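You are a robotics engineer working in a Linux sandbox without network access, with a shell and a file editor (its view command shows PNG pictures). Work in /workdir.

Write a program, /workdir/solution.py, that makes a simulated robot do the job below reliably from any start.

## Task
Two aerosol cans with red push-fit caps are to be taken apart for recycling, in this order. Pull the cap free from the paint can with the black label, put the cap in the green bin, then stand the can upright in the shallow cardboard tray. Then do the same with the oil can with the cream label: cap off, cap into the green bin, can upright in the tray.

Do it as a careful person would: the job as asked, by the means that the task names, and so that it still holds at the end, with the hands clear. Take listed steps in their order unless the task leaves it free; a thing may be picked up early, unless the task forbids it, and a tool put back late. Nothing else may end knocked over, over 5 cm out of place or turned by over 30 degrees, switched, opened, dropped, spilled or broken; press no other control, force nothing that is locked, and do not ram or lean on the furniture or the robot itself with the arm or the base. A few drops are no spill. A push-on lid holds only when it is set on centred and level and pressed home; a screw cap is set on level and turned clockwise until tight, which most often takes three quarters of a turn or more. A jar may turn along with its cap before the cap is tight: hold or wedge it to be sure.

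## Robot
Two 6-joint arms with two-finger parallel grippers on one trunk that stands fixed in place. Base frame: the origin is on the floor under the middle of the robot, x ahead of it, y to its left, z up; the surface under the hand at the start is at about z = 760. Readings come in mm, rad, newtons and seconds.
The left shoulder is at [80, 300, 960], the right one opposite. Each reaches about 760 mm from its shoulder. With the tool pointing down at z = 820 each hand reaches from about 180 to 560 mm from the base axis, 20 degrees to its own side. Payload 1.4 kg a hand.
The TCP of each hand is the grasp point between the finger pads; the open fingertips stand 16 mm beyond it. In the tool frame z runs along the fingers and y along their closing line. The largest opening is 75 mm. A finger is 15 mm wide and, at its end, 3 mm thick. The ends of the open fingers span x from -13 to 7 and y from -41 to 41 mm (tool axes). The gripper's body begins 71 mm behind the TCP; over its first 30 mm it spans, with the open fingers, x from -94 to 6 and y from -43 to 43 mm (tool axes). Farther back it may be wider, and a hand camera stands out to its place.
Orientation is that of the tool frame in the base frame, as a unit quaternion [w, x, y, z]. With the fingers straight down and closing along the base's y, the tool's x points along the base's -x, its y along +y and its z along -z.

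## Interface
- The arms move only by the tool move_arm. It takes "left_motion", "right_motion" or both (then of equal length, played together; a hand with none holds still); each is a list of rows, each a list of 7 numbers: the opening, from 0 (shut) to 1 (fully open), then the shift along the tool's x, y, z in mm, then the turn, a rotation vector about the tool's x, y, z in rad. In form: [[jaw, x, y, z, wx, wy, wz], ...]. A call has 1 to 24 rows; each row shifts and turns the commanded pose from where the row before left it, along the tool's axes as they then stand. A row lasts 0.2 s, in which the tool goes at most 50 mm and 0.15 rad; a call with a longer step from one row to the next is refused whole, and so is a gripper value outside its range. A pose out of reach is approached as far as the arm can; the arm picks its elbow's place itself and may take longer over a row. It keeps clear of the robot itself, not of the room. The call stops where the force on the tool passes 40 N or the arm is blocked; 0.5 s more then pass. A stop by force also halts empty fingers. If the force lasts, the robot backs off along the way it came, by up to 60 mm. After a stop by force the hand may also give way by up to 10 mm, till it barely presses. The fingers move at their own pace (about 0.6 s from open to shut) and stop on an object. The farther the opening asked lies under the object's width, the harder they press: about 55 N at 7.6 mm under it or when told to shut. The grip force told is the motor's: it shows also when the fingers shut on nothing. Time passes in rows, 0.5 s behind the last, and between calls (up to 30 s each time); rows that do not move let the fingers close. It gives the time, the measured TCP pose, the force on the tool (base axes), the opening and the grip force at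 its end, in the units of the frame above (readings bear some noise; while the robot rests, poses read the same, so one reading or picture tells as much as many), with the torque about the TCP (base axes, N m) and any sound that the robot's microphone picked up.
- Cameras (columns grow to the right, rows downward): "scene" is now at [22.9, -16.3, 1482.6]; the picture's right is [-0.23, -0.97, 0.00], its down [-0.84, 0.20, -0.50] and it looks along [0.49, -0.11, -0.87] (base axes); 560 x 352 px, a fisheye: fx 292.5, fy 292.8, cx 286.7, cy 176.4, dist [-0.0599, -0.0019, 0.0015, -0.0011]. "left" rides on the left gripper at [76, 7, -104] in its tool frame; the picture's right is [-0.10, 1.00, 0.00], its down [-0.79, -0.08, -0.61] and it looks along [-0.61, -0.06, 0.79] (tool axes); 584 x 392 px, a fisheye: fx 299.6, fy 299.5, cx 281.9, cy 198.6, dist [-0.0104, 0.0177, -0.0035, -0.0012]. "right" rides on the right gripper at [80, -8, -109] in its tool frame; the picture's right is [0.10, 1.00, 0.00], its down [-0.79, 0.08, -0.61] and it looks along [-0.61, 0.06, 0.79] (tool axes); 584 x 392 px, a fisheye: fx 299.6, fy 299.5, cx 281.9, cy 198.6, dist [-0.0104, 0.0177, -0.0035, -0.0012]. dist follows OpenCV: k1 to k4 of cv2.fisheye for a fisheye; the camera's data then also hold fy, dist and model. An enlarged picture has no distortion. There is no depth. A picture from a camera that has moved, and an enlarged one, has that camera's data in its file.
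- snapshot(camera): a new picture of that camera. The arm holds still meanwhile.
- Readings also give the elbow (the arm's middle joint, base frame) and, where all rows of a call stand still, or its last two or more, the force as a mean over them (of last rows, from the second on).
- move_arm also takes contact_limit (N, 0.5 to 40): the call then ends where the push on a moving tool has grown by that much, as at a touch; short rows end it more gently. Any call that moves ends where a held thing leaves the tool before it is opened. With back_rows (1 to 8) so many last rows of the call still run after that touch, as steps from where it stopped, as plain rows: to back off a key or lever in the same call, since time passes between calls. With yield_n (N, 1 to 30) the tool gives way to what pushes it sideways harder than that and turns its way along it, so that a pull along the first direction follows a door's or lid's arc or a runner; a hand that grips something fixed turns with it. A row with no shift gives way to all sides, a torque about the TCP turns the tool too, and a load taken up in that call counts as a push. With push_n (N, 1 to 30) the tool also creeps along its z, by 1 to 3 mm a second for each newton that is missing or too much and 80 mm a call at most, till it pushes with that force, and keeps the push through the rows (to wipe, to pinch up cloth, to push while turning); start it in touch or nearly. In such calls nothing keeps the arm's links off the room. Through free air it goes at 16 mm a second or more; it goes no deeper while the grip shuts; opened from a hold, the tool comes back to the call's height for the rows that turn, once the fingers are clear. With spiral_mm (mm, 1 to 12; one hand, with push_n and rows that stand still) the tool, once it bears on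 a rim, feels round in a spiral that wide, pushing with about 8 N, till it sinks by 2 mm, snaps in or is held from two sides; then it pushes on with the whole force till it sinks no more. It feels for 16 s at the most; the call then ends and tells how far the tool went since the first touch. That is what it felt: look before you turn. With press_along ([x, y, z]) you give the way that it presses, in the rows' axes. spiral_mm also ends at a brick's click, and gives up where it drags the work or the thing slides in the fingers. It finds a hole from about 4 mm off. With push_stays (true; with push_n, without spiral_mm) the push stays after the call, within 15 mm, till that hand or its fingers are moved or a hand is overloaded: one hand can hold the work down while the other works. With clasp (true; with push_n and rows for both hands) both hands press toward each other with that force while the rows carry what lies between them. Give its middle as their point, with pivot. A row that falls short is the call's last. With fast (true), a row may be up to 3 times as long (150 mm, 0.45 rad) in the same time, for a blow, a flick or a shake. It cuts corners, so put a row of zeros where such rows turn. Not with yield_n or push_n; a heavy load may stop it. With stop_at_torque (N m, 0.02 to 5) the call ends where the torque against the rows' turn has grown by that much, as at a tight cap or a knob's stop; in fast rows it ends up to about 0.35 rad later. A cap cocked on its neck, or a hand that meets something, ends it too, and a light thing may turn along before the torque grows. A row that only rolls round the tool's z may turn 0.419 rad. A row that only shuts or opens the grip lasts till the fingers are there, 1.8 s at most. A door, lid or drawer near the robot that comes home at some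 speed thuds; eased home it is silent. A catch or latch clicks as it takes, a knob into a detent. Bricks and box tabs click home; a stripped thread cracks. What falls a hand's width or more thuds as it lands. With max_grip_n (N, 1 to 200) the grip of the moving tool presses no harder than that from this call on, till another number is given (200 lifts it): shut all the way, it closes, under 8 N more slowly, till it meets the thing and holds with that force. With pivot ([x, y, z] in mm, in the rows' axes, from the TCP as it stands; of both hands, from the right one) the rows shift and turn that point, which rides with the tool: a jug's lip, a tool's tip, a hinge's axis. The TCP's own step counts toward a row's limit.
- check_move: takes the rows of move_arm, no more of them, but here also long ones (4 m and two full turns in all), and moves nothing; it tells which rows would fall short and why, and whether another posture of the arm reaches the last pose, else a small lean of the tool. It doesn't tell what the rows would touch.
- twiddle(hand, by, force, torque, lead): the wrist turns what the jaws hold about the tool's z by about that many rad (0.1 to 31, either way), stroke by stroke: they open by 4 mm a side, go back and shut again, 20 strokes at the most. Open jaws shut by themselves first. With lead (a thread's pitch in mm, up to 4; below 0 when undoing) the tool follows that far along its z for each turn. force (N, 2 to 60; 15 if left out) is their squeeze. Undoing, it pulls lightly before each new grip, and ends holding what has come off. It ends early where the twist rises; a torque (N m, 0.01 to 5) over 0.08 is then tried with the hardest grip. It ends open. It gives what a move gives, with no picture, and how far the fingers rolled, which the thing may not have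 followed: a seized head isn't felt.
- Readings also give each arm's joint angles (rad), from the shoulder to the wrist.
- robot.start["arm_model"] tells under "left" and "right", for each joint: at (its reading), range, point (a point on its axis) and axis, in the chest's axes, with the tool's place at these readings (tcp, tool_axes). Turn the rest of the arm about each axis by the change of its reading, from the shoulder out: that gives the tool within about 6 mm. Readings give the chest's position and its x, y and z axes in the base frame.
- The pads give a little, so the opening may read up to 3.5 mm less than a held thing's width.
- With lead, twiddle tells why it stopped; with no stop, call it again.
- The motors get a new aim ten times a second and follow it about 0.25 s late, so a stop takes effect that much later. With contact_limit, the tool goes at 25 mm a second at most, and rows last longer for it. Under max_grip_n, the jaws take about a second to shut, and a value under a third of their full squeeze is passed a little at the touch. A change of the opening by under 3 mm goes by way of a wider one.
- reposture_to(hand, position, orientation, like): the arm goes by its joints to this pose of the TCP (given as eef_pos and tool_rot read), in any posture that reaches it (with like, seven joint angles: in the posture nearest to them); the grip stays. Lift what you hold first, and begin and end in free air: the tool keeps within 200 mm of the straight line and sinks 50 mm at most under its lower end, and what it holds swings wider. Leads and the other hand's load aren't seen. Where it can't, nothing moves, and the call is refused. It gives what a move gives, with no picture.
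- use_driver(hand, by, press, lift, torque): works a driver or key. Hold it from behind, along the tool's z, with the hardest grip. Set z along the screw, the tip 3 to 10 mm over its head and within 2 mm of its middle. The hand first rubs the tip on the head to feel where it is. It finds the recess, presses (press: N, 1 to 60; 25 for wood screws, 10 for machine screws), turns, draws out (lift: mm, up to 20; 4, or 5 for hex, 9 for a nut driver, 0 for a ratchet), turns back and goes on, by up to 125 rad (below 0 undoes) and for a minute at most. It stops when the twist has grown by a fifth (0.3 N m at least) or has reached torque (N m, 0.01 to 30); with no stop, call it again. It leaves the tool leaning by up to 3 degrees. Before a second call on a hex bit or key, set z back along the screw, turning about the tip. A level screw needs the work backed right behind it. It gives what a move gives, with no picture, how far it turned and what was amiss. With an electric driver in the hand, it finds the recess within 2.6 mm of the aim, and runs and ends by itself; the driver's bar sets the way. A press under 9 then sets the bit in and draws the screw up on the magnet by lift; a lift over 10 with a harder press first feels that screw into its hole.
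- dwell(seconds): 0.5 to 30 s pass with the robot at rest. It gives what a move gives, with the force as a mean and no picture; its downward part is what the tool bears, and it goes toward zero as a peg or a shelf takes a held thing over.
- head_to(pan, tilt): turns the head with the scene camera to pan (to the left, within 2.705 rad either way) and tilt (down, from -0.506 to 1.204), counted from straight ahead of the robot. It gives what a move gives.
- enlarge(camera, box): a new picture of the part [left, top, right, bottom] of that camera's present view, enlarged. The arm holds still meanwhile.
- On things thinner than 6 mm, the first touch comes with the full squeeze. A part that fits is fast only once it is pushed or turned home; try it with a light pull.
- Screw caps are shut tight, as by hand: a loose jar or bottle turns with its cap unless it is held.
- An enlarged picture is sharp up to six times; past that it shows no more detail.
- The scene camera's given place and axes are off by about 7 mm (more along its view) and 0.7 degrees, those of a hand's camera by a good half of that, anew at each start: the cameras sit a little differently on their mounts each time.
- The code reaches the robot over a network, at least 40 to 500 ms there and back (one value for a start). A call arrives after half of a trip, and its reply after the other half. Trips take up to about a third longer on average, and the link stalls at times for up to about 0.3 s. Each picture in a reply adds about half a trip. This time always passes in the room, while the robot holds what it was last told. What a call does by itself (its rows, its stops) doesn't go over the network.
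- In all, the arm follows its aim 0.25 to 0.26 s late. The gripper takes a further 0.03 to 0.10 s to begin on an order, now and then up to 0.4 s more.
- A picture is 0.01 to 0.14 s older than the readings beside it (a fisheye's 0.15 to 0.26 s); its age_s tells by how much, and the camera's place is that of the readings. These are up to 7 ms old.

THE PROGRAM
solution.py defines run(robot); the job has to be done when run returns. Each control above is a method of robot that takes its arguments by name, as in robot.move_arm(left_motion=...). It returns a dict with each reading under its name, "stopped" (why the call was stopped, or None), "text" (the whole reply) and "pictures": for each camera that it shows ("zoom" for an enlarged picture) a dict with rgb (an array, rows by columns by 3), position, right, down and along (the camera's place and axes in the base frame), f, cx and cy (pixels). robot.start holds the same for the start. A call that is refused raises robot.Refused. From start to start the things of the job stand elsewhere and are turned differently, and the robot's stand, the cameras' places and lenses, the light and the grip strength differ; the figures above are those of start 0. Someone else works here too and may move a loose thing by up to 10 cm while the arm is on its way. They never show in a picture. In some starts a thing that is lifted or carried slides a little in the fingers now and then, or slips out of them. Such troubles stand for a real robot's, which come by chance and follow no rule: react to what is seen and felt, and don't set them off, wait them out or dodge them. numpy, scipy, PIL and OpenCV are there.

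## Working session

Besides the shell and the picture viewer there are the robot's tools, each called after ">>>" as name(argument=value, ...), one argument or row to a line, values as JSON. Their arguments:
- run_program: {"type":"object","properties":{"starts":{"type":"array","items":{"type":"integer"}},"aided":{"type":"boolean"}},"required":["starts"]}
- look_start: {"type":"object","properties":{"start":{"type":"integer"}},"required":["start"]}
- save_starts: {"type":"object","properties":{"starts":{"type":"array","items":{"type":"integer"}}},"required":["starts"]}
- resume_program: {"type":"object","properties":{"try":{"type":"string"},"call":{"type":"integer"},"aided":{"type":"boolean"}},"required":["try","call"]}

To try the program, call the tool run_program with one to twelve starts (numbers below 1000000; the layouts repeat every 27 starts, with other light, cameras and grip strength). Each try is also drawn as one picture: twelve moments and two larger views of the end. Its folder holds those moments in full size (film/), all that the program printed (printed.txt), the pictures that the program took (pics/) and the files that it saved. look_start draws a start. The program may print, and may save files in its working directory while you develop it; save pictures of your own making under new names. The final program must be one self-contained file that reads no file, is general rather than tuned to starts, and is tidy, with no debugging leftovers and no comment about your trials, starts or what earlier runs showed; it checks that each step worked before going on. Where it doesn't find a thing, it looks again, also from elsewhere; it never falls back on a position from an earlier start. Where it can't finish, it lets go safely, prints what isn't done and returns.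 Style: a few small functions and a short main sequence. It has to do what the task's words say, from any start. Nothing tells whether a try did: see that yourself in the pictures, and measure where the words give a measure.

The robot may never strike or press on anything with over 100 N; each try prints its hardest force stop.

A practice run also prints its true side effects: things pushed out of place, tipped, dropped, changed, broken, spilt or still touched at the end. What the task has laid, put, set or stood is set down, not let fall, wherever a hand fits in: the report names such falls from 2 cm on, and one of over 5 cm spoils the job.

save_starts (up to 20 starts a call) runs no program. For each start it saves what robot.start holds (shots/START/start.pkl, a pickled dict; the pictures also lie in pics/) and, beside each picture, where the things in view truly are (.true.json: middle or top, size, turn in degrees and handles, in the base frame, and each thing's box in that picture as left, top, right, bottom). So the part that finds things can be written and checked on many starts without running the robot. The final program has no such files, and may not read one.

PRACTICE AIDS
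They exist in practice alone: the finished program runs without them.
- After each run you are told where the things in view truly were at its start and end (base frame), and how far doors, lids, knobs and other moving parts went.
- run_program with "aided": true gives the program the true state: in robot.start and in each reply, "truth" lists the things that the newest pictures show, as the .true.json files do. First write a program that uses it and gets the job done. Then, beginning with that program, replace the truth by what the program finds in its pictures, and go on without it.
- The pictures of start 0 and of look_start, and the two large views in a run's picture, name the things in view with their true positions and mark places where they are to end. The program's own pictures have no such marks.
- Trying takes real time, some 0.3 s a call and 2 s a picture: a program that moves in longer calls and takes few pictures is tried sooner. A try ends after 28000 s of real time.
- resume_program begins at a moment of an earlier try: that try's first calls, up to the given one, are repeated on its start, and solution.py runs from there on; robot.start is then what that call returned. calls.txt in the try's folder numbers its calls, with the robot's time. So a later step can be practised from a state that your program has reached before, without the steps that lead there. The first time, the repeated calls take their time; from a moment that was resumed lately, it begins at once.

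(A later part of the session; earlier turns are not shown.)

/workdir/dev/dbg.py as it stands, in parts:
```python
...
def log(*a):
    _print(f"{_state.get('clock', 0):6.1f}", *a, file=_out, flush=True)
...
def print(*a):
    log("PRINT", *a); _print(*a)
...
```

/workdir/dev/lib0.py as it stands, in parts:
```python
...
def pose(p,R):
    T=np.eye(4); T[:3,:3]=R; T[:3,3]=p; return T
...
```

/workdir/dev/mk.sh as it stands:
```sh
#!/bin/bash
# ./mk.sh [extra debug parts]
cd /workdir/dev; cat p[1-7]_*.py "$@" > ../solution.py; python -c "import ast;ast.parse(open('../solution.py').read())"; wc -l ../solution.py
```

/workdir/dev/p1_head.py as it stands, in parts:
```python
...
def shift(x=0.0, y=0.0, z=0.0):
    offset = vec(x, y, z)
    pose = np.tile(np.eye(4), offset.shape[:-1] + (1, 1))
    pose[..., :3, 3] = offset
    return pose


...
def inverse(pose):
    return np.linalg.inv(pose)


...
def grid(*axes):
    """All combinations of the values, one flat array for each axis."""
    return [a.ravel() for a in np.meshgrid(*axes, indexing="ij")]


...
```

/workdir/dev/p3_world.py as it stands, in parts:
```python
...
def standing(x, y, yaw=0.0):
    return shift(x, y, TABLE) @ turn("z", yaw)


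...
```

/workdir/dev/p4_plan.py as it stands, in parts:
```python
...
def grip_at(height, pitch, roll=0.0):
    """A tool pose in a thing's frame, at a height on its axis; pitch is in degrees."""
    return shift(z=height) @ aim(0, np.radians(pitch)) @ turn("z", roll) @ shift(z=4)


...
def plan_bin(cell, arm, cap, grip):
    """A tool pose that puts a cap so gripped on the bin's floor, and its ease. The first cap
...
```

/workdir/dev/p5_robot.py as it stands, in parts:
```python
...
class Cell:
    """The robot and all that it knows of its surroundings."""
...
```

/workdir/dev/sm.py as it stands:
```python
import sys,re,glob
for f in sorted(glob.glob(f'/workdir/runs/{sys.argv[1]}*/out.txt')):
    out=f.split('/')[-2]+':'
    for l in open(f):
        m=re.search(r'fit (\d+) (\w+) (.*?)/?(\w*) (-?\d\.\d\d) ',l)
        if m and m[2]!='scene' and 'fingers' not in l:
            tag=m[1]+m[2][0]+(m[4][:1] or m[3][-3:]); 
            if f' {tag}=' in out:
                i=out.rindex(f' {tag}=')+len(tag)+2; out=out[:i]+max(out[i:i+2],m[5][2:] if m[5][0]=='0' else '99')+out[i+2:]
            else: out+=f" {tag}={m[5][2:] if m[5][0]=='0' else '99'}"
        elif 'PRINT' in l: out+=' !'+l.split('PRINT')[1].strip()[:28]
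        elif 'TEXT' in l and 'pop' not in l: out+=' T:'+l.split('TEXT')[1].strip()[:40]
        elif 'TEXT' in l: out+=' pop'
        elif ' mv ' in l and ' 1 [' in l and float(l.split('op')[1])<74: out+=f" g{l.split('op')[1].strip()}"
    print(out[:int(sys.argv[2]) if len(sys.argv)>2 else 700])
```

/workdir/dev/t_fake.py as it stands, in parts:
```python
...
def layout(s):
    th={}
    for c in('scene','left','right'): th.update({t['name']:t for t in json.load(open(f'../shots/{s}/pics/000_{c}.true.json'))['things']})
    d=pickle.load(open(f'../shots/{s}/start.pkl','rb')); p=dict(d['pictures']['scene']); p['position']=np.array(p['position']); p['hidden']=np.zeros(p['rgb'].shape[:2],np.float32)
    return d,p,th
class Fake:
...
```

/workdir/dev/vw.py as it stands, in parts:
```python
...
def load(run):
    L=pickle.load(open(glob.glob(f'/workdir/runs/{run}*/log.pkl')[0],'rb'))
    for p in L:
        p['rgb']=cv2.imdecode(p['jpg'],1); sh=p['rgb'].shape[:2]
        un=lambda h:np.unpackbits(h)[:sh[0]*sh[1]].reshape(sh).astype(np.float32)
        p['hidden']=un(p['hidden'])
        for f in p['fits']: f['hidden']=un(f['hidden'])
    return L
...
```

```bash
cd /workdir/dev; python sm.py 037 900; cd ../runs/037_start97; n=$(grep -n "grasp left oil" out.txt | head -1 | cut -d: -f1); sed -n "$((n-14)),$((n+52))p" out.txt | cut -c1-150; grep -n -A22 "put_in_bin" out.txt | head -30 | cut -c1-150
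```

```text
037_start2176: 1zc=69 2zc=77 3rc=71 4rc=68 g63.8 5lc=45 6lc=41 g64.4 pop 7rbin=77 !the paint can's cap does not T:['heard: thud'] 10zc=31 11zc=17 12zc=99 13zc=99 14zc=99 15rb=64 16rb=64 g64.7 19zb=60 20zc=77 21lc=63 22lc=44 g64.1 23rc=80 24rc=67 g63.2 25lc=57 26lc=54 g64.1 pop 27rbin=79 29rb=56 30rb=40 g64.4 33zb=60 34zb=63 !Both caps are in the bin and
037_start43: 1zc=65 2zc=74 3rc=71 4rc=67 g63.7 5lc=49 6lc=53 g64.7 pop 7rbin=75 9rb=58 10rb=53 g64.7 13zb=52 14zc=73 15lc=68 16lc=59 g63.8 17rc=56 18rc=56 g64.6 pop 19lbin=90 21lb=49 22lb=50 23lb=51 g64.2 24rb=53 25rb=49 g64.7 28zb=52 29zb=64 !Both caps are in the bin and
037_start70: 1zc=66 2zc=72 3lc=99 4lc=78 5lc=78 g64.0 6rc=51 7rc=49 g64.8 pop 8lbin=92 10lb=66 11lb=55 g64.0 12rb=64 13rb=64 g64.4 16zb=59 17zc=72 18lc=74 19lc=63 g64.0 20rc=56 21rc=53 g64.8 pop 22lbin=94 24lb=50 25lb=51 26lb=51 g64.6 27rb=54 28rb=46 g65.0 31zb=59 32zb=51 !Both caps are in the bin and
037_start97: 1zc=68 2zc=78 3rc=72 4rc=75 g63.8 5lc=53 6lc=52 g64.3 pop 7rbin=99 9rb=59 10rb=54 g64.3 13zb=63 14zc=79 15lc=67 16lc=59 g64.1 17rc=51 18rc=53 g63.6 pop !no free place on the table f !no free place on the table f !no free place on the table f !no free place on the table f !no free place on the table f !no free place on the table f !no free place on the table f !no free place on the table f !no free place on the table f !no free place on the table f !no free place on the table f !no free place on the table f !no free place on the table f !no free place on the table f !Not done: the oil can is not
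 243.9    mv r 6 [ 531.9 -221.2  980.9] off [-2.   0.3  2.7] [-0.1  0.1 -0. ] F [5. 1. 0.] op 74.9
 243.9 survey
 248.2    mv r 14 [ 326.2 -468.4 1026.9] off [-1.6  1.   1.8] [0.1 0.  0.1] F [ 2. -1.  1.] op 74.9
 251.6    mv r 14 [  66.7 -594.2 1080.9] off [-0.6 -0.7  5.3] [-0.5  0.2 -0.2] F [ 2.  1. -3.] op 74.9
 253.9   fit 12 scene green bin/ 0.80 [534.   45.7  35.7  -0.4]
 253.9   fit 12 scene green bin/ 0.80 [533.1  45.4  35.7   0.5]
 253.9   fit 12 scene tray/ 0.58 [ 756.2 -198.4   42.    14.6]
 253.9   fit 12 scene tray/ 0.58 [ 756.3 -198.4   42.    14.1]
 253.9   fit 12 scene paint can/bare 0.52 [ 631.6 -204. ]
 253.9   fit 13 zoom paint can/bare 0.63 [-0.6 -3.3 -2.2  0.3  0. ]
 253.9   fit 13 zoom paint can/bare 0.63 [-0.6 -3.3 -2.2  0.2  0.1]
 253.9   fit 13 scene oil can/capped 0.66 [779.6 348.4]
 253.9   fit 14 zoom oil can/capped 0.79 [-2.  -1.5 -0.8 -0.5  1.1]
 253.9   fit 14 zoom oil can/capped 0.79 [-0.9 -0.9 -1.7 -0.6  1.2]
 253.9 grasp left oil can [784. 348. 914.]p10 [  4.   0. 154.]p10
 265.6    mv l 15 [395.  546.9 999. ] off [ 2.1 -1.5 -2.3] [-0.1  0.  -0.5] F [-2.  1.  1.] op 74.9
 269.2    mv l 15 [677.4 350.1 934.3] off [ 2.7 -1.7 -1.8] [-0.  -0.6 -0.3] F [-5. -0.  0.] op 74.9
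 269.2   fit 15 left oil can/capped 0.67 [ 11.7 -15.  -11.4   2.    1. ]
 269.2   fit 15 left oil can/capped 0.67 [ 11.2 -15.  -11.6   2.6   1.7]
 272.9    mv l 11 [752.8 333.4 916.6] off [ 0.6 -2.2 -6.7] [ 0.3  0.7 -0.4] F [-7.  0.  2.] op 74.9
 274.4    mv l 4 [751.1 333.1 911.9] off [ 0.1 -2.4 -6.9] [ 0.   1.  -0.3] F [-4.  0.  1.] op 74.9
 274.4   fit 16 left oil can/capped 0.59 [-3.9  3.8  3.  -0.2 -0.2]
 274.4   fit 16 left oil can/capped 0.59 [-3.9  3.8  3.1 -0.2 -0.5]
 276.9    mv l 5 [769.4 335.4 910.8] off [ 0.  -1.  -7.5] [-0.3  0.6 -0.4] F [-6. -0.  1.] op 74.9
 278.3    mv l 4 [769.3 336.4 910.9] off [ 0.  -0.6 -8.1] [-0.4  0.2 -0.5] F [-4. -0.  2.] op 74.9
 280.2    mv l 6 [791.2 337.5 906. ] off [-0.3 -1.1 -8.2] [-0.4  0.6 -0.3] F [-8. -0.  1.] op 74.9
 281.7    mv l 1 [791.7 338.3 906.4] off [-0.8 -1.9 -8.6] [-0.3  0.6 -0.5] F [-4. -0.  1.] op 64.1
 284.8    mv l 12 [794.2 338.1 953.3] off [ 5.5  0.7 61.9] [ 0.3 -7.8  0.1] F [ 1.  0. -5.] op 64.1
 284.8   WEIGH [7.8 8.7]
 291.3    mv l 18 [ 706.3   62.1 1085.3] off [-7.3 -3.2 56.6] [-1.7 -7.6 -0.7] F [ 3.  0. -4.] op 64.1
 295.5    mv l 18 [ 467.7 -157.7 1065.2] off [-4.5 -1.  42. ] [-4.2 -5.3 -0.9] F [ 5. -4. -2.] op 64.1
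 295.5 grasp right oil can [ 471. -159.  940.]p3 [ 4.  0. 29.]p-0
 300.4    mv r 17 [ 296.7 -455.7 1026.9] off [2.1 2.8 0.4] [-0.2 -0.1  0.8] F [-1.  1.  1.] op 74.9
 304.4    mv r 17 [ 410.4 -246.8  943.3] off [1.8 0.9 1.6] [-0.  -0.4  0.6] F [-2.  0.  2.] op 74.9
 304.4   fit 17 right fingers 0.52 [ 2.9  3.  -2.6]
 304.4   fit 17 right oil can/capped 0.51 [-7.7  8.2  9.4 -1.9 -0.9]
 304.4   fit 17 right oil can/capped 0.51 [ 5.7  9.8 17.9 -1.6 -6. ]
 308.2    mv r 10 [ 439.6 -184.7  955.2] off [3.3 0.5 1.2] [-0.  -0.1  0. ] F [-2. -1.  1.] op 74.9
 308.2   fit 18 right fingers 0.59 [ 2.5  2.7 -1.4]
 308.2   fit 18 right oil can/capped 0.53 [-6.4 -1.8  0.5 -0.4  0.5]
 308.2   fit 18 right oil can/capped 0.53 [-6.7 -1.7  0.4 -0.3  0.5]
 310.9    mv r 5 [ 452.7 -172.3  957.6] off [ 2.1  0.3 -0. ] [-0.3  0.1 -0.3] F [-2. -1.  0.] op 74.9
 312.7    mv r 6 [ 464.  -155.8  959.6] off [ 1.9  1.9 -2.2] [-0.4  0.4  0. ] F [-3. -0.  1.] op 74.9
 314.2    mv r 4 [ 464.  -154.1  954.9] off [1.7 1.8 0.2] [-0.2  0.   0.2] F [-3. -1.  1.] op 74.9
 315.7    mv r 1 [ 464.5 -154.5  955.1] off [1.2 2.2 0. ] [-0.1 -0.   0.3] F [-3. -1.  1.] op 63.6
 315.7 pull_cap oil can oil can's cap
 318.3    mv l 9 [ 469.6 -157.7 1078.8] off [-3.5 -1.4 78.4] [-8.  -8.  -0.4] F [-0. -0. -7.] op 64.1
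 319.9    mv l 5 [ 468.6 -158.4 1079.4] off [-5.   0.8 82.2] [-8.9 -9.2 -0.4] F [ 5. -3. -6.] op 64.1
 321.9    mv l 7 [ 473.9 -163.1 1143.5] off [-4.4  1.4 20.4] [-2.  -1.3 -0.4] F [-1.  0. -2.] op 64.1
 321.9    TEXT ['heard: pop']
 323.6    mv l 5 [ 463.3 -157.7 1139.3] off [-4.4  1.2 10.9] [-0.7 -0.5 -0.4] F [ 3. -1. -1.] op 64.1
 323.6 put_aside left right
 323.6 PRINT no free place on the table for the oil can's cap
 325.4 withdraw left
 327.3    mv l 6 [ 463.5 -156.2 1189.5] off [-0.2 -1.5  0. ] [ 0.1  0.1 -0.1] F [-10.   8.  -8.] op 64.1
 327.3 withdraw right
 329.0    mv r 5 [ 464.9 -154.1  949.5] off [ 5.4  0.6 22.8] [ 0.2 -5.6 -0. ] F [ 1.  0. -5.] op 63.6
 329.0 survey
 331.4   fit 19 scene green bin/ 0.80 [533.4  45.1  35.6  -0.3]
 331.4   fit 19 scene green bin/ 0.80 [532.9  45.   35.5   0.2]
 331.4   fit 19 scene tray/ 0.55 [ 758.1 -198.1   41.7   13. ]
 331.4   fit 19 scene tray/ 0.55 [ 759.1 -198.4   41.6   12.1]
 331.4 put_aside left right
 331.4 PRINT no free place on the table for the oil can's cap
 335.1 withdraw left
 336.6    mv l 4 [ 464.6 -156.  1190.9] off [-1.1 -0.4 -0.5] [ 0.  0. -0.] F [-4.  1. -2.] op 64.1
 336.6 withdraw right
65: 100.5 put_in_bin right [531.  59. 805.]p57
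66- 106.2    mv l 17 [ 484.8   47.4 1030.5] off [ 7.7 -1.  30.1] [-2.2 -5.6 -0.5] F [-4. -1. -3.] op 64.3
67- 110.2    mv l 17 [695.8 171.7 940.4] off [ 5.6  1.3 29.5] [-0.  -6.4 -0.3] F [-6. -1. -2.] op 64.3
68- 115.5    mv r 18 [ 402.5  -92.2 1052. ] off [ 0.9  2.  -1.1] [ 0.   0.2 -0.1] F [-2. -1. -1.] op 63.8
69- 119.8    mv r 18 [530.8  57.1 954.1] off [ 0.1  1.5 -4.4] [-0.4  0.  -0.1] F [-6. -7. -3.] op 63.8
70- 119.8   fit 7 right green bin/ 1.06 [-25.  -10.8   7.   -1.    2.8   0.2]
71- 119.8   fit 7 right green bin/ 0.31 [-4.   1.  -5.1 -1.7 -1.5  0.2]
72- 122.5    mv r 6 [506.   48.8 945.7] off [0.1 0.9 6.6] [ 0.5 -0.7 -0.2] F [5. 4. 2.] op 63.8
73- 124.2    mv r 5 [506.   48.4 953.4] off [0.1 0.7 9.8] [ 0.7 -1.1  0.2] F [ 2.  2. -0.] op 63.8
74- 124.2 set_down right [506.  48. 812.]p57
75- 126.2    mv r 7 [505.5  47.3 926.3] off [0.6 1.6 6.9] [ 0.7 -1.1  0.3] F [6. 4. 0.] op 63.8
76- 128.2    mv r 7 [505.5  48.  900.6] off [1.  1.9 2.6] [ 0.5 -0.6  0.3] F [3. 3. 1.] op 63.8
77- 130.3    mv r 7 [508.   50.2 881.3] off [-1.  -0.1 -8.1] [-0.7  0.6  0.2] F [-2. -1.  0.] op 63.8
78- 132.3    mv r 7 [505.3  48.7 850.6] off [-0.3 -0.6 -7.4] [-0.6  0.4  0.1] F [-1.  1.  2.] op 63.8
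79- 134.2    mv r 6 [506.1  49.7 826.1] off [-0.4 -2.1 -6.8] [-0.5  0.3  0.1] F [0. 1. 1.] op 63.8
80- 135.6    mv r 4 [506.4  49.  821. ] off [-0.8 -2.8 -8.7] [-0.6  0.5  0.1] F [-0. -0.  1.] op 63.8
81- 137.1    mv r 4 [506.3  48.3 814.7] off [-1.1 -2.9 -9.4] [-0.6  0.5  0.1] F [-0.  0.  2.] op 63.8
82- 138.5    mv r 4 [506.1  47.8 807.4] off [-1.2 -2.5 -9.1] [-0.6  0.5 -0. ] F [-1.  1.  1.] op 63.8
83- 139.9    mv r 4 [506.3  48.1 806.1] off [ -1.5  -2.3 -14.8] [-0.7  0.7  0. ] F [-1. -1.  4.] op 63.8
84- 141.4    mv r 4 [508.3  49.8 806. ] off [ -3.8  -3.9 -21.7] [-1.3  1.5 -0.1] F [-2. -2.  5.] op 63.8
85- 142.8    mv r 4 [508.6  50.1 807.1] off [-0.3 -0.3 -4.1] [-0.1  0.2 -0.1] F [0. 0. 1.] op 63.8
86- 144.3    mv r 1 [508.1  51.  807.3] off [ 0.2 -1.2 -4.3] [-0.1  0.2 -0.1] F [ 0. -0.  1.] op 74.9
87- 148.5    mv r 18 [505.4  46.2 949.6] off [0.8 0.8 2.8] [ 0.2 -0.3 -0. ] F [-1. -2. -0.] op 74.9
```

View /workdir/runs/037_start97/film.png

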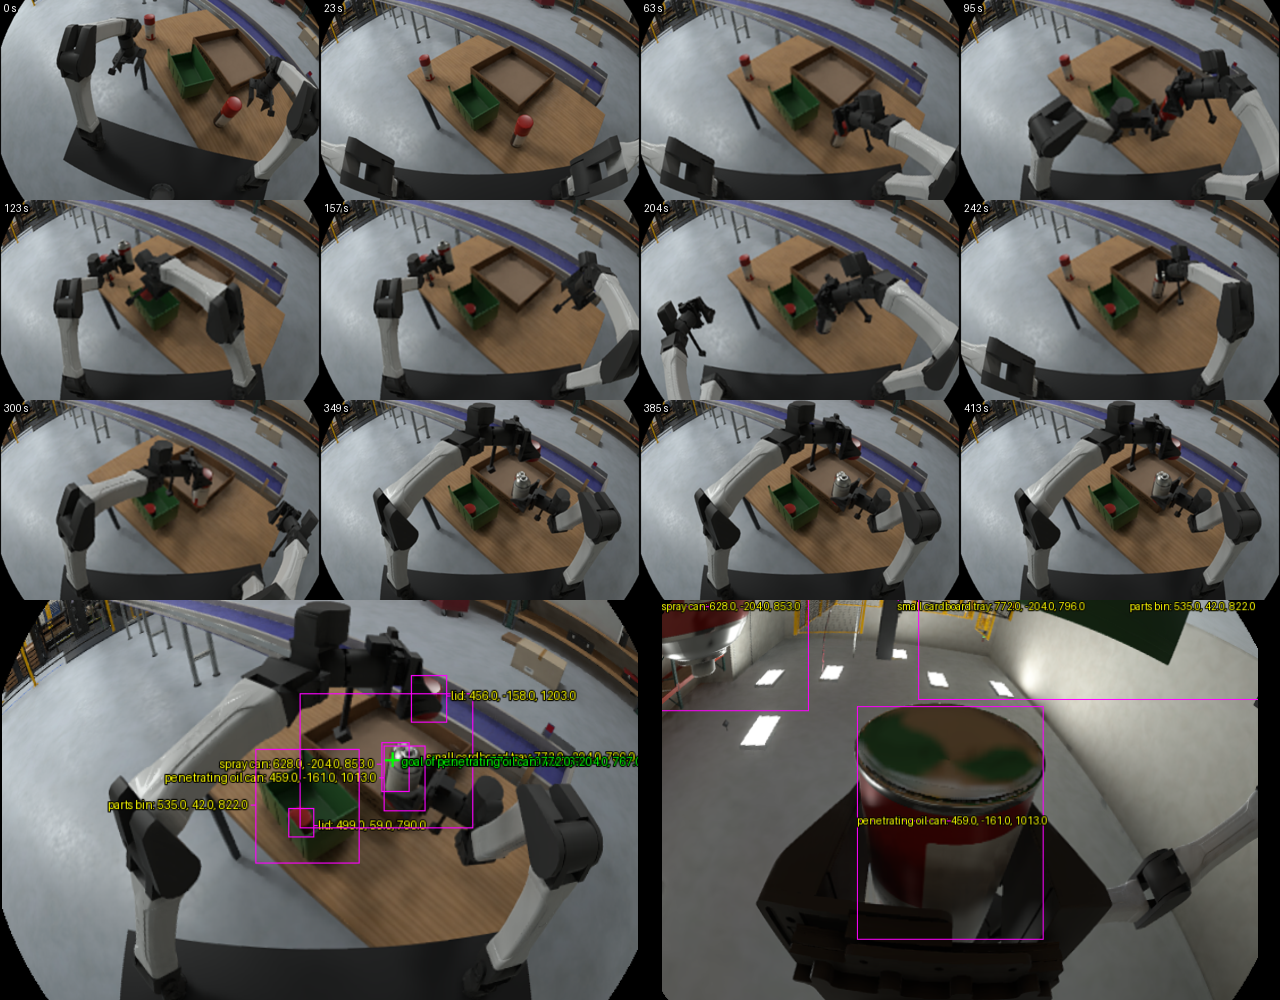

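```bash
cd /workdir/runs/037_start2176; n=$(grep -n "put_in_bin" out.txt | head -1 | cut -d: -f1); sed -n "$((n)),$((n+75))p" out.txt | cut -c1-150; cd /workdir/dev; cat vz.py | head -30
```

```text
 101.7 put_in_bin right [562.  88. 805.]p53
 107.5    mv l 16 [464.   41.3 993.7] off [ 8.6 -4.  36.5] [-2.7 -6.6 -0.3] F [-2.  0. -5.] op 64.4
 111.5    mv l 16 [647.7 183.7 935.5] off [ 7.1  1.1 29.1] [ 0.2 -6.4 -0.2] F [-4.  0. -2.] op 64.4
 117.0    mv r 18 [ 411.1  -68.2 1043.7] off [2.2 2.4 0.7] [ 0.  -0.6 -0.5] F [-4. -3. -3.] op 63.8
 121.3    mv r 18 [562.6  86.  955.2] off [-0.2  1.6 -5. ] [-0.2  0.4 -0.5] F [-6. -5. -2.] op 63.8
 121.3   fit 7 right green bin/ 0.77 [ 4.3 10.5  7.7 -0.7  0.7  1.2]
 121.3   fit 7 right green bin/ 0.51 [-20.5  -7.3   4.7  -1.5   0.2   2.2]
 124.3    mv r 5 [567.5  95.8 956.3] off [-0.3  3.5 -3.5] [-0.5  0.4 -0.3] F [-4. -4.  1.] op 63.8
 124.3 set_down right [567.  98. 813.]p53
 126.6    mv r 7 [567.   97.4 915.8] off [0.  3.8 7. ] [ 0.2 -0.7 -0.2] F [5. 4. 1.] op 63.8
 128.8    mv r 7 [566.1  97.9 880.7] off [ 1.3  3.6 12.1] [ 0.7 -1.2 -0. ] F [7. 5. 0.] op 63.8
 130.9    mv r 7 [567.7  98.3 858.8] off [0.9 3.1 4. ] [ 0.3 -0.4  0.1] F [ 3.  2. -0.] op 63.8
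 133.1    mv r 7 [569.8  98.5 841.2] off [-1.5  2.3 -8.4] [-0.5  0.7  0.1] F [-2. -2.  1.] op 63.8
 134.8    mv r 5 [566.5  97.5 827.3] off [-0.7  2.5 -7.8] [-0.4  0.7 -0. ] F [-0. -1.  1.] op 63.8
 136.4    mv r 4 [565.7  97.3 818.1] off [ 1.   2.9 -5.6] [ 0.   0.2 -0.1] F [-4. -2.  0.] op 63.8
 138.0    mv r 4 [569.2  99.3 813.4] off [-0.9  1.3 -7.9] [-0.3  0.7 -0.1] F [0. 1. 2.] op 63.8
 139.5    mv r 4 [568.9  99.4 810.6] off [ -2.4  -0.4 -12.1] [-0.6  1.2 -0.1] F [0. 1. 3.] op 63.8
 141.1    mv r 4 [570.7  99.4 810.4] off [ -5.8  -2.1 -18.9] [-1.2  2.1  0. ] F [2. 2. 4.] op 63.8
 142.6    mv r 4 [571.3  99.9 810.9] off [-0.6 -0.5 -3.5] [-0.3  0.3 -0.1] F [-3. -2.  2.] op 63.8
 144.6    mv r 1 [571.1 100.5 811.5] off [-0.4 -1.1 -4.1] [-0.4  0.4 -0.1] F [-0.  0. -0.] op 75.1
 149.0    mv r 18 [566.6  95.  958.6] off [ 0.3  1.6 -4.8] [-0.6  0.7 -0.2] F [-4. -3.  0.] op 75.1
 149.0   fit 8 right fingers 0.61 [2.8 3.6 5.1]
 149.0 PRINT the paint can's cap does not show in the bin
 151.4 withdraw left
 153.4    mv l 6 [650.1 183.9 978.3] off [ 2.7  0.4 41.2] [ 0.2 -6.7  0.1] F [ 0. -1. -5.] op 64.4
 153.4 withdraw right
 155.9    mv r 9 [ 507.5   83.4 1027.9] off [-0.9  2.4 10.2] [ 0.6 -0.8 -0.4] F [-1. -2. -3.] op 75.1
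 155.9 survey
 161.3    mv r 18 [ 411.7 -342.2 1044.2] off [-1.5  4.   1.4] [-0.3 -0.  -0. ] F [4. 0. 1.] op 75.1
 161.3    TEXT ['heard: thud']
 165.7    mv r 18 [  66.5 -596.9 1084.4] off [-0.4  2.   1.8] [-0.1  0.3  0. ] F [ 1. -1.  2.] op 75.1
 168.4   fit 9 scene green bin/ 0.77 [537.4  49.1  35.8  -1.5]
 168.4   fit 9 scene green bin/ 0.77 [537.   48.9  35.8  -0.9]
 168.4   fit 9 scene tray/ 0.60 [ 769.7 -197.9   41.8    3.3]
 168.4   fit 9 scene tray/ 0.60 [ 769.9 -198.3   41.8    3.1]
 168.4   fit 9 scene oil can/capped 0.38 [418.7  62.3]
 168.4   fit 9 scene oil can/capped 0.39 [588.   70.2  -3.1]
 168.4   fit 10 zoom oil can/capped 0.31 [ 0.7  2.   1.1 -1.7 -0.2]
 168.4   fit 10 zoom oil can/capped 0.31 [ 0.2  2.1  1.4 -1.7 -0.1]
 168.4   fit 11 zoom oil can/capped 0.17 [ 4.8 -2.6  0.9  0.1 -0.3]
 168.4   fit 11 zoom oil can/capped 0.16 [ 2.8 -2.5  0.   0.3 -1.2]
 168.4   fit 11 scene paint can's cap/cap 1.12 [506.3  66.9]
 168.4   fit 11 scene paint can's cap/cap 1.12 [506.3  67. ]
 168.4   fit 11 scene paint can's cap/cap 1.12 [498.   67.2  -0. ]
 168.4   fit 12 zoom paint can's cap/cap 1.06 [ 2.  -3.7 -4.4  1.1  1.9]
 168.4   fit 12 zoom paint can's cap/cap 1.05 [ 0.5 -3.8 -2.3  1.2  1.5]
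 168.4   fit 13 zoom paint can's cap/cap 1.06 [ 1.  -3.7 -3.   1.   2.3]
 168.4   fit 13 zoom paint can's cap/cap 1.05 [ 0.9 -3.7 -2.7  1.2  1.3]
 168.4   fit 14 zoom paint can's cap/cap 1.00 [ 5.4 -4.   1.7 -1.1  4.8]
 168.4   fit 14 zoom paint can's cap/cap 1.00 [ 3.1 -4.2 -0.1 -1.2  5.2]
 168.4 hand_over left
 187.4    mv l 23 [346.7 -79.2 940.1] off [ 7.4 -7.8 28.2] [-4.2 -5.1  0.1] F [-2.  4. -2.] op 64.4
 187.4 grasp right paint can [ 347.  -76. 1027.]p33 [  3.   0. 116.]p35
 193.0    mv r 19 [ 255.7 -412.9 1065. ] off [0.  4.5 2.5] [-0.  -0.   0.6] F [0. 0. 0.] op 75.1
 197.6    mv r 19 [ 325.8 -166.4 1080.7] off [1.5 4.7 3.1] [ 0.3 -0.1  0.6] F [-2. -0. -1.] op 75.1
 197.6   fit 15 right fingers 0.65 [3.  1.3 4.4]
 197.6   fit 15 right paint can/bare 0.64 [ 9.9  8.8 10.6 -1.1  2. ]
 197.6   fit 15 right paint can/bare 0.64 [ 9.5  8.8 10.7 -1.1  1.7]
 202.0    mv r 10 [ 332.6  -99.8 1067.2] off [ 1.3  4.2 -0.5] [-0.4 -0.  -0.4] F [-2. -0. -0.] op 75.1
 202.0   fit 16 right fingers 0.65 [3.  1.4 4.6]
 202.0   fit 16 right paint can/bare 0.64 [-2.5  0.2  0.5  0.5 -1.2]
 202.0   fit 16 right paint can/bare 0.64 [-2.6  0.2  0.4  0.5 -1.1]
 205.7    mv r 6 [ 337.1  -84.1 1054.1] off [ 0.3  3.7 -3.8] [-0.5  0.9 -0.5] F [ 1. -1.  1.] op 75.1
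 207.6    mv r 6 [ 340.7  -66.6 1037.6] off [ 0.1  3.5 -2.8] [-0.6  0.7 -0.4] F [ 0. -1.  1.] op 75.1
 209.5    mv r 1 [ 340.9  -66.9 1036.9] off [-0.1  3.8 -2.1] [-0.4  0.6 -0.1] F [ 1. -1.  2.] op 64.7
 211.3    mv r 5 [ 342.1  -68.2 1038.7] off [ 8.3  5.9 17.9] [ 1.9 -3.8  0.1] F [ 2.  2. -2.] op 64.7
 213.1    mv l 5 [347.1 -79.8 940.3] off [-0.4 -0.3  0.3] [-0.1  0.2  0.1] F [ 3. -1. -1.] op 64.4
 214.8    mv l 1 [347.6 -79.4 940.2] off [-0.9 -0.7  0.4] [-0.1  0.2 -0.1] F [-0. -0.  0.] op 75.1
 217.4    mv l 9 [335.1  21.3 942.1] off [0.2 2.9 2.8] [-0.3 -0.7 -0.1] F [ 2. -3. -3.] op 75.1
 223.1    mv l 20 [ 330.4  356.  1025.7] off [0.6 2.6 2. ] [ 0.2 -0.3  0.2] F [ 1. -1. -4.] op 75.1
 227.8    mv l 20 [  66.6  593.6 1084.1] off [-0.5  1.3  2.1] [-0.   0.2  0.2] F [ 1. -1. -3.] op 75.1
 234.6    mv r 23 [ 684.4 -248.9  989.1] off [13.7  0.7 34.6] [ 0.3 -5.9 -0.9] F [-7.  0. -0.] op 64.7
 237.1   fit 17 scene tray/ 0.62 [ 772.4 -197.6   42.1   -0. ]
 237.1   fit 17 scene tray/ 0.62 [ 772.4 -197.7   42.     0.1]
 237.1 stand right [ 686. -249.  883.]p35
 237.1 set_down right [ 686. -249.  883.]p35
import sys,cv2,numpy as np
from vw import *
ims=[]
for a in sys.argv[1:]:
    run,idx=a.split(':'); L=load(run)
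    ims+=[draw(L[int(i)],i,2) for i in idx.split(',')]
cv2.imwrite('/workdir/pics/a.png',sheet(ims,2,.85))
```

View /workdir/runs/037_start2176/film.png

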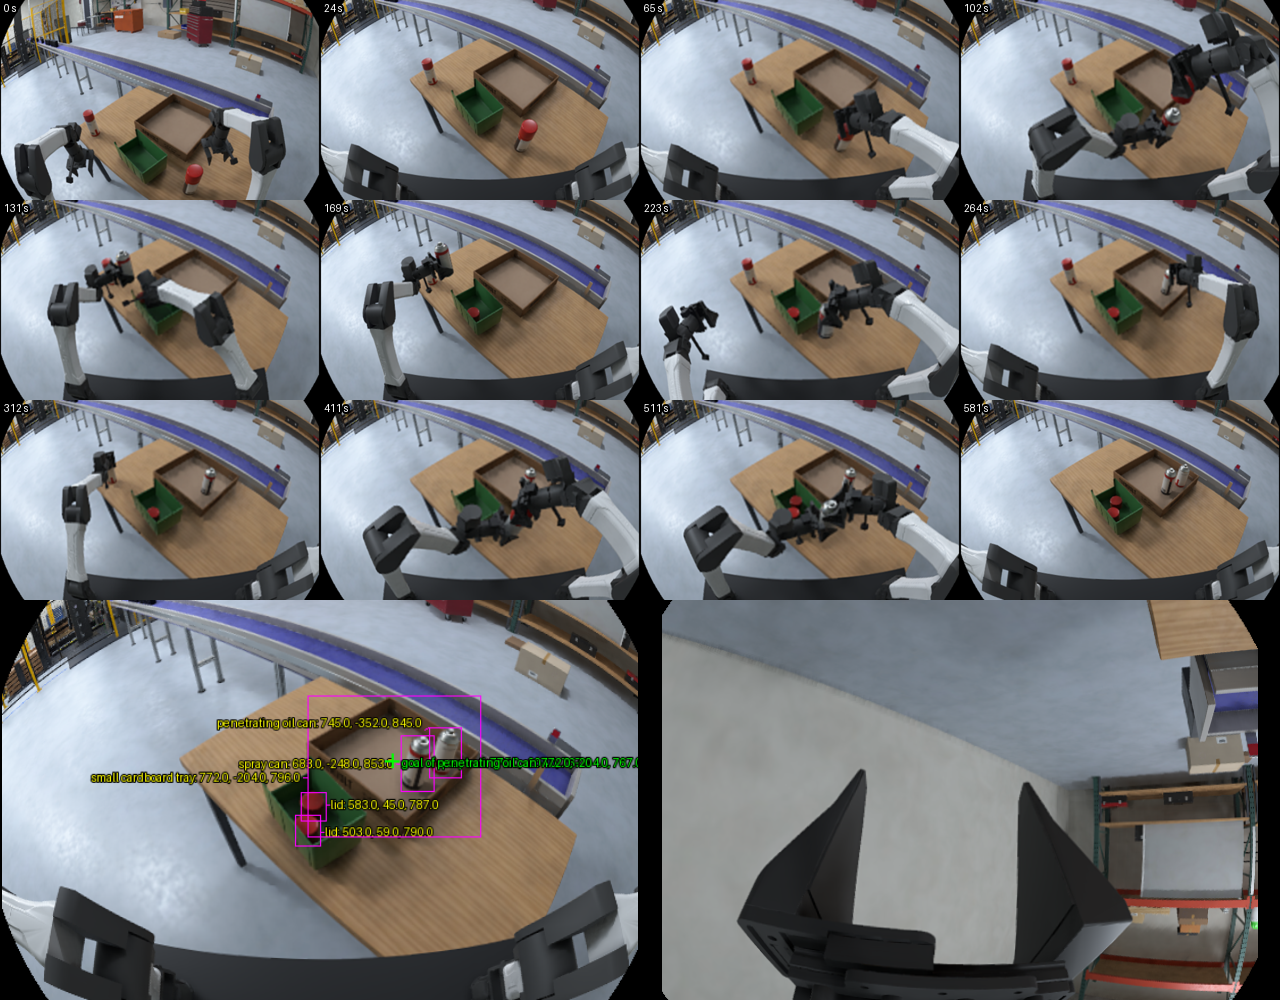

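```bash
cd /workdir/dev; python vz.py 037_start2176:7,8 037_start97:7,8; grep -l "does not show" ../runs/*/printed.txt; grep -c thud ../runs/*/out.txt | grep -v ":0"
```

```text
../runs/037_start2176/printed.txt
../runs/011_start126/out.txt:1
../runs/020_start16/out.txt:1
../runs/021_start6/out.txt:1
../runs/037_start2176/out.txt:1
```

View /workdir/pics/a.png

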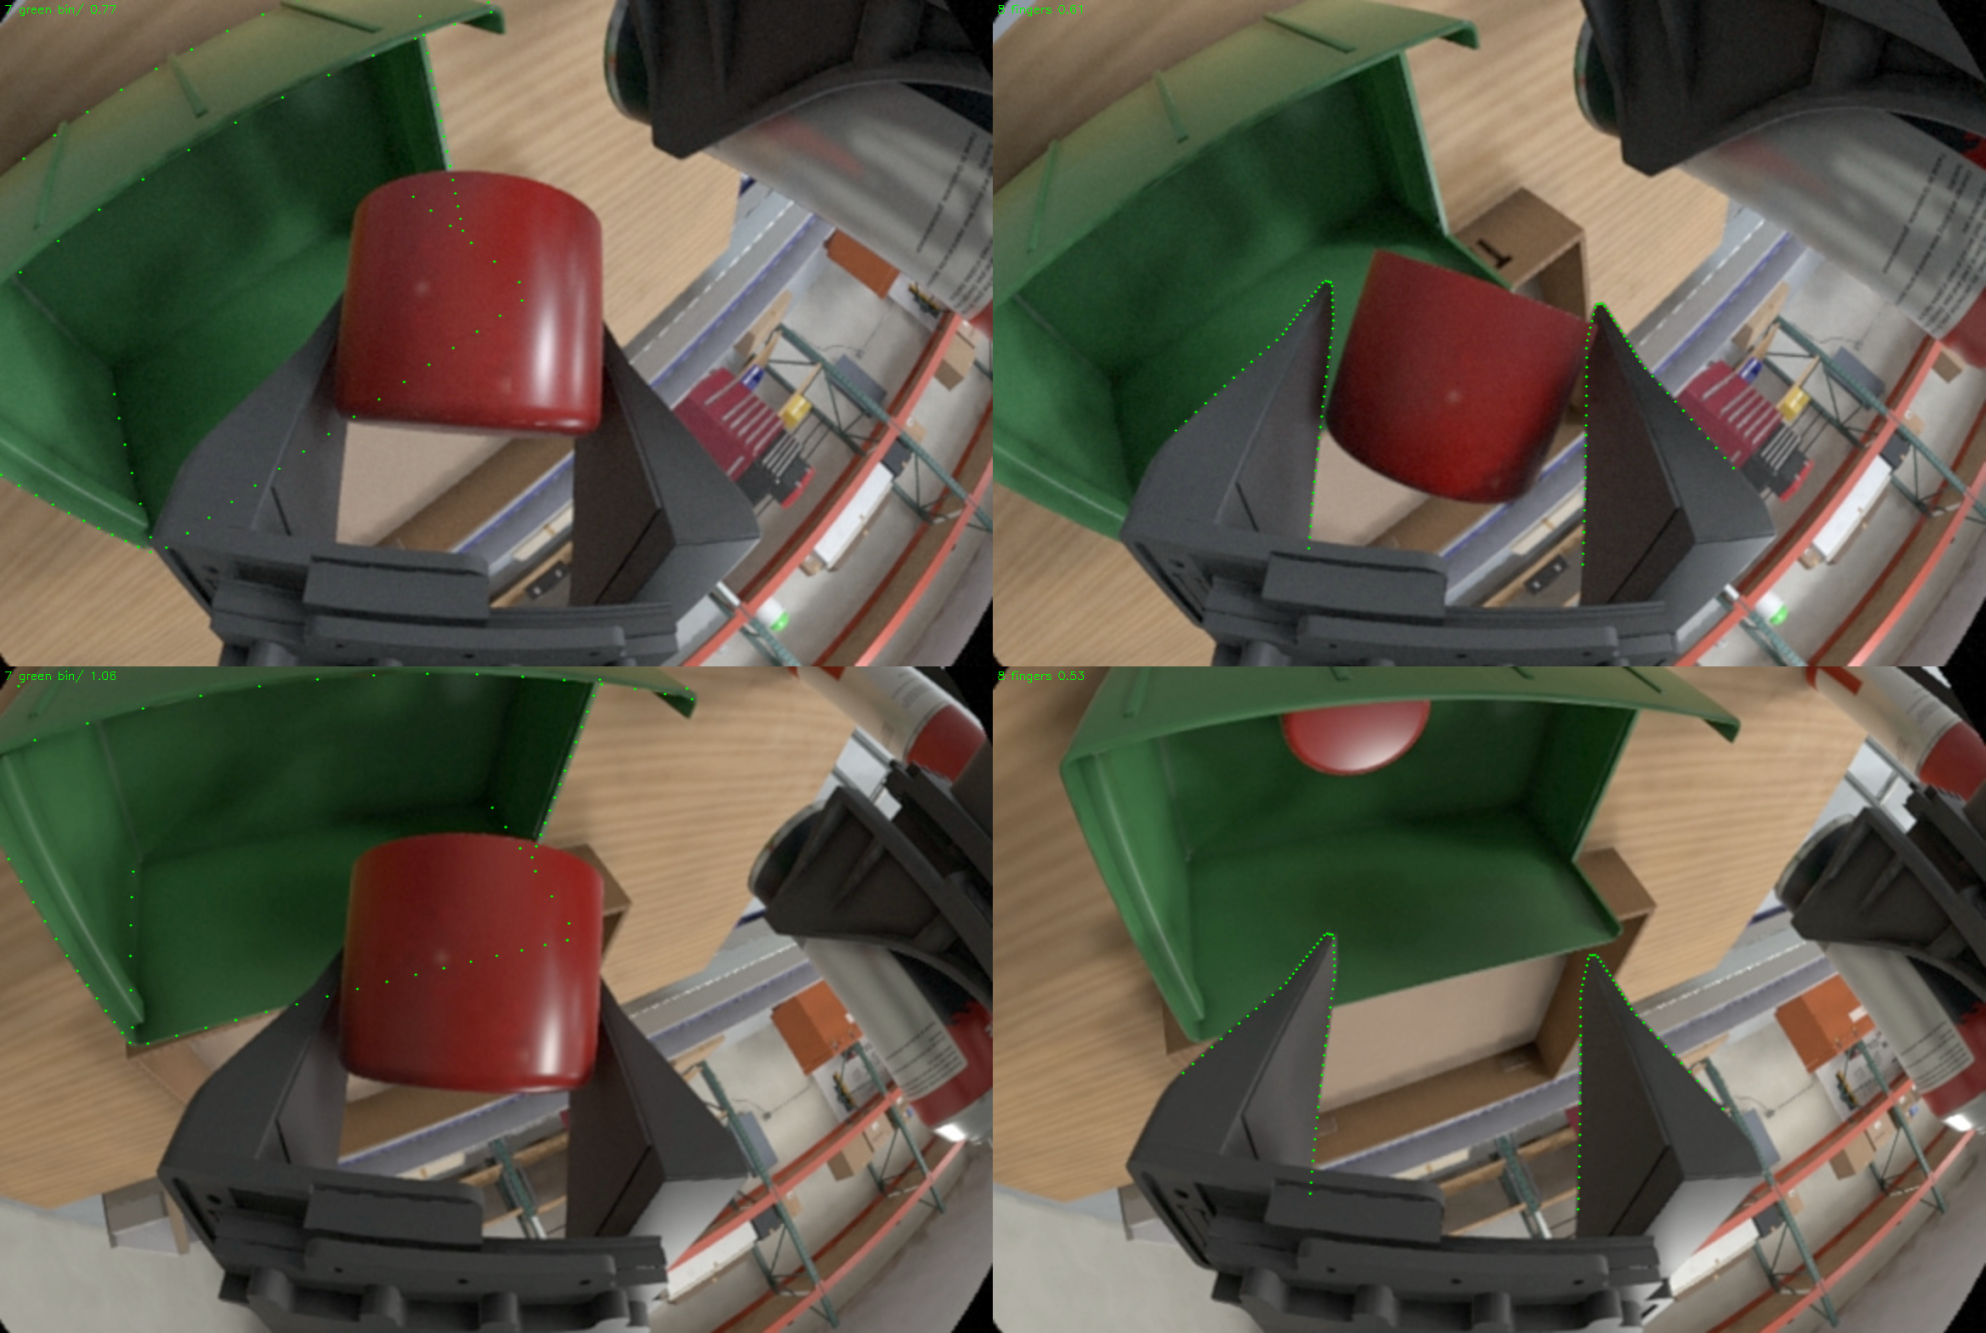

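```bash
cd /workdir/dev; ./mk.sh; python - <<'E'
import glob,pickle,numpy as np
out=[]
for f in sorted(glob.glob('../runs/0[1-3]*/log.pkl')):
    try: L=pickle.load(open(f,'rb'))
    except Exception: continue
    for p in L:
        if p.get('camera') in('left','right') and any('bin' in x['name'] for x in p['fits']):
            T=p['tools'][p['camera']]; out.append((round(abs(np.degrees(np.arcsin(T[2,1])))),f.split('/')[2][:3]+f.split('start')[1].split('/')[0]))
a=np.array([o[0] for o in out]); print(len(a),np.histogram(a,[0,5,10,15,20,25,30,35,40,60])); print(sorted(out)[-14:])
E
cat > t_bin.py <<'E'
from t_fake import *
import t_fake
d,P,TH=layout(16); f=Fake(d); cell=Cell(f)
cell.bin.pose=standing(533.4,45.1,np.radians(35.6)); cell.tray.pose=standing(758,-198,np.radians(42))
(c1,k1),(c2,k2)=cell.jobs; c1.kind=c2.kind='bare'; c1.pose=standing(631,-204); c2.pose=standing(0,-900); k1.done=True
for arm in cell.arms:
  for pitch in (10,40):
    row=[]
    for x,y in zip(*grid([-60,-20,0,20,60],[-30,30])):
        k1.pose=cell.bin.pose@shift(x,y); k2.pose=standing(0,900)
        T,e=plan_bin(cell,arm,k2,shift(z=-130)@grip_at(176-21,pitch)); row.append(f"{x},{y}:{e:.2f}@{(inverse(cell.bin.pose)@T)[0,3]:.0f}")
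    print(arm.hand,pitch,*row)
E
python t_bin.py
```

```text
1487 ../solution.py
112 (array([25,  6, 17, 35,  7,  8, 10,  4,  0]), array([ 0,  5, 10, 15, 20, 25, 30, 35, 40, 60]))
[(30, '02320'), (31, '0170'), (31, '02520'), (31, '026560'), (32, '02224'), (33, '02114'), (33, '02124'), (33, '026554'), (33, '03014'), (33, '0372176'), (36, '0322176'), (36, '03743'), (37, '026556'), (37, '0372176')]
left 10 -60,-30:0.46@4 -60,30:0.37@31 -20,-30:0.34@43 -20,30:0.09@66 0,-30:0.30@-57 0,30:-0.16@-21 20,-30:0.49@-44 20,30:0.09@-52 60,-30:0.55@-32 60,30:0.55@-29
left 40 -60,-30:0.38@23 -60,30:0.37@34 -20,-30:0.34@60 -20,30:0.08@68 0,-30:0.22@-58 0,30:-0.29@77 20,-30:0.39@-44 20,30:0.05@-65 60,-30:0.43@-35 60,30:0.43@-38
right 10 -60,-30:0.06@19 -60,30:0.05@1 -20,-30:0.17@-12 -20,30:0.17@-12 0,-30:0.16@-22 0,30:0.16@4 20,-30:0.20@-27 20,30:0.22@-25 60,-30:0.25@-22 60,30:0.25@-18
right 40 -60,-30:0.05@10 -60,30:0.07@8 -20,-30:0.06@24 -20,30:0.08@23 0,-30:0.01@-34 0,30:-0.01@-34 20,-30:0.24@-15 20,30:0.24@-16 60,-30:0.25@-3 60,30:0.25@-4
```

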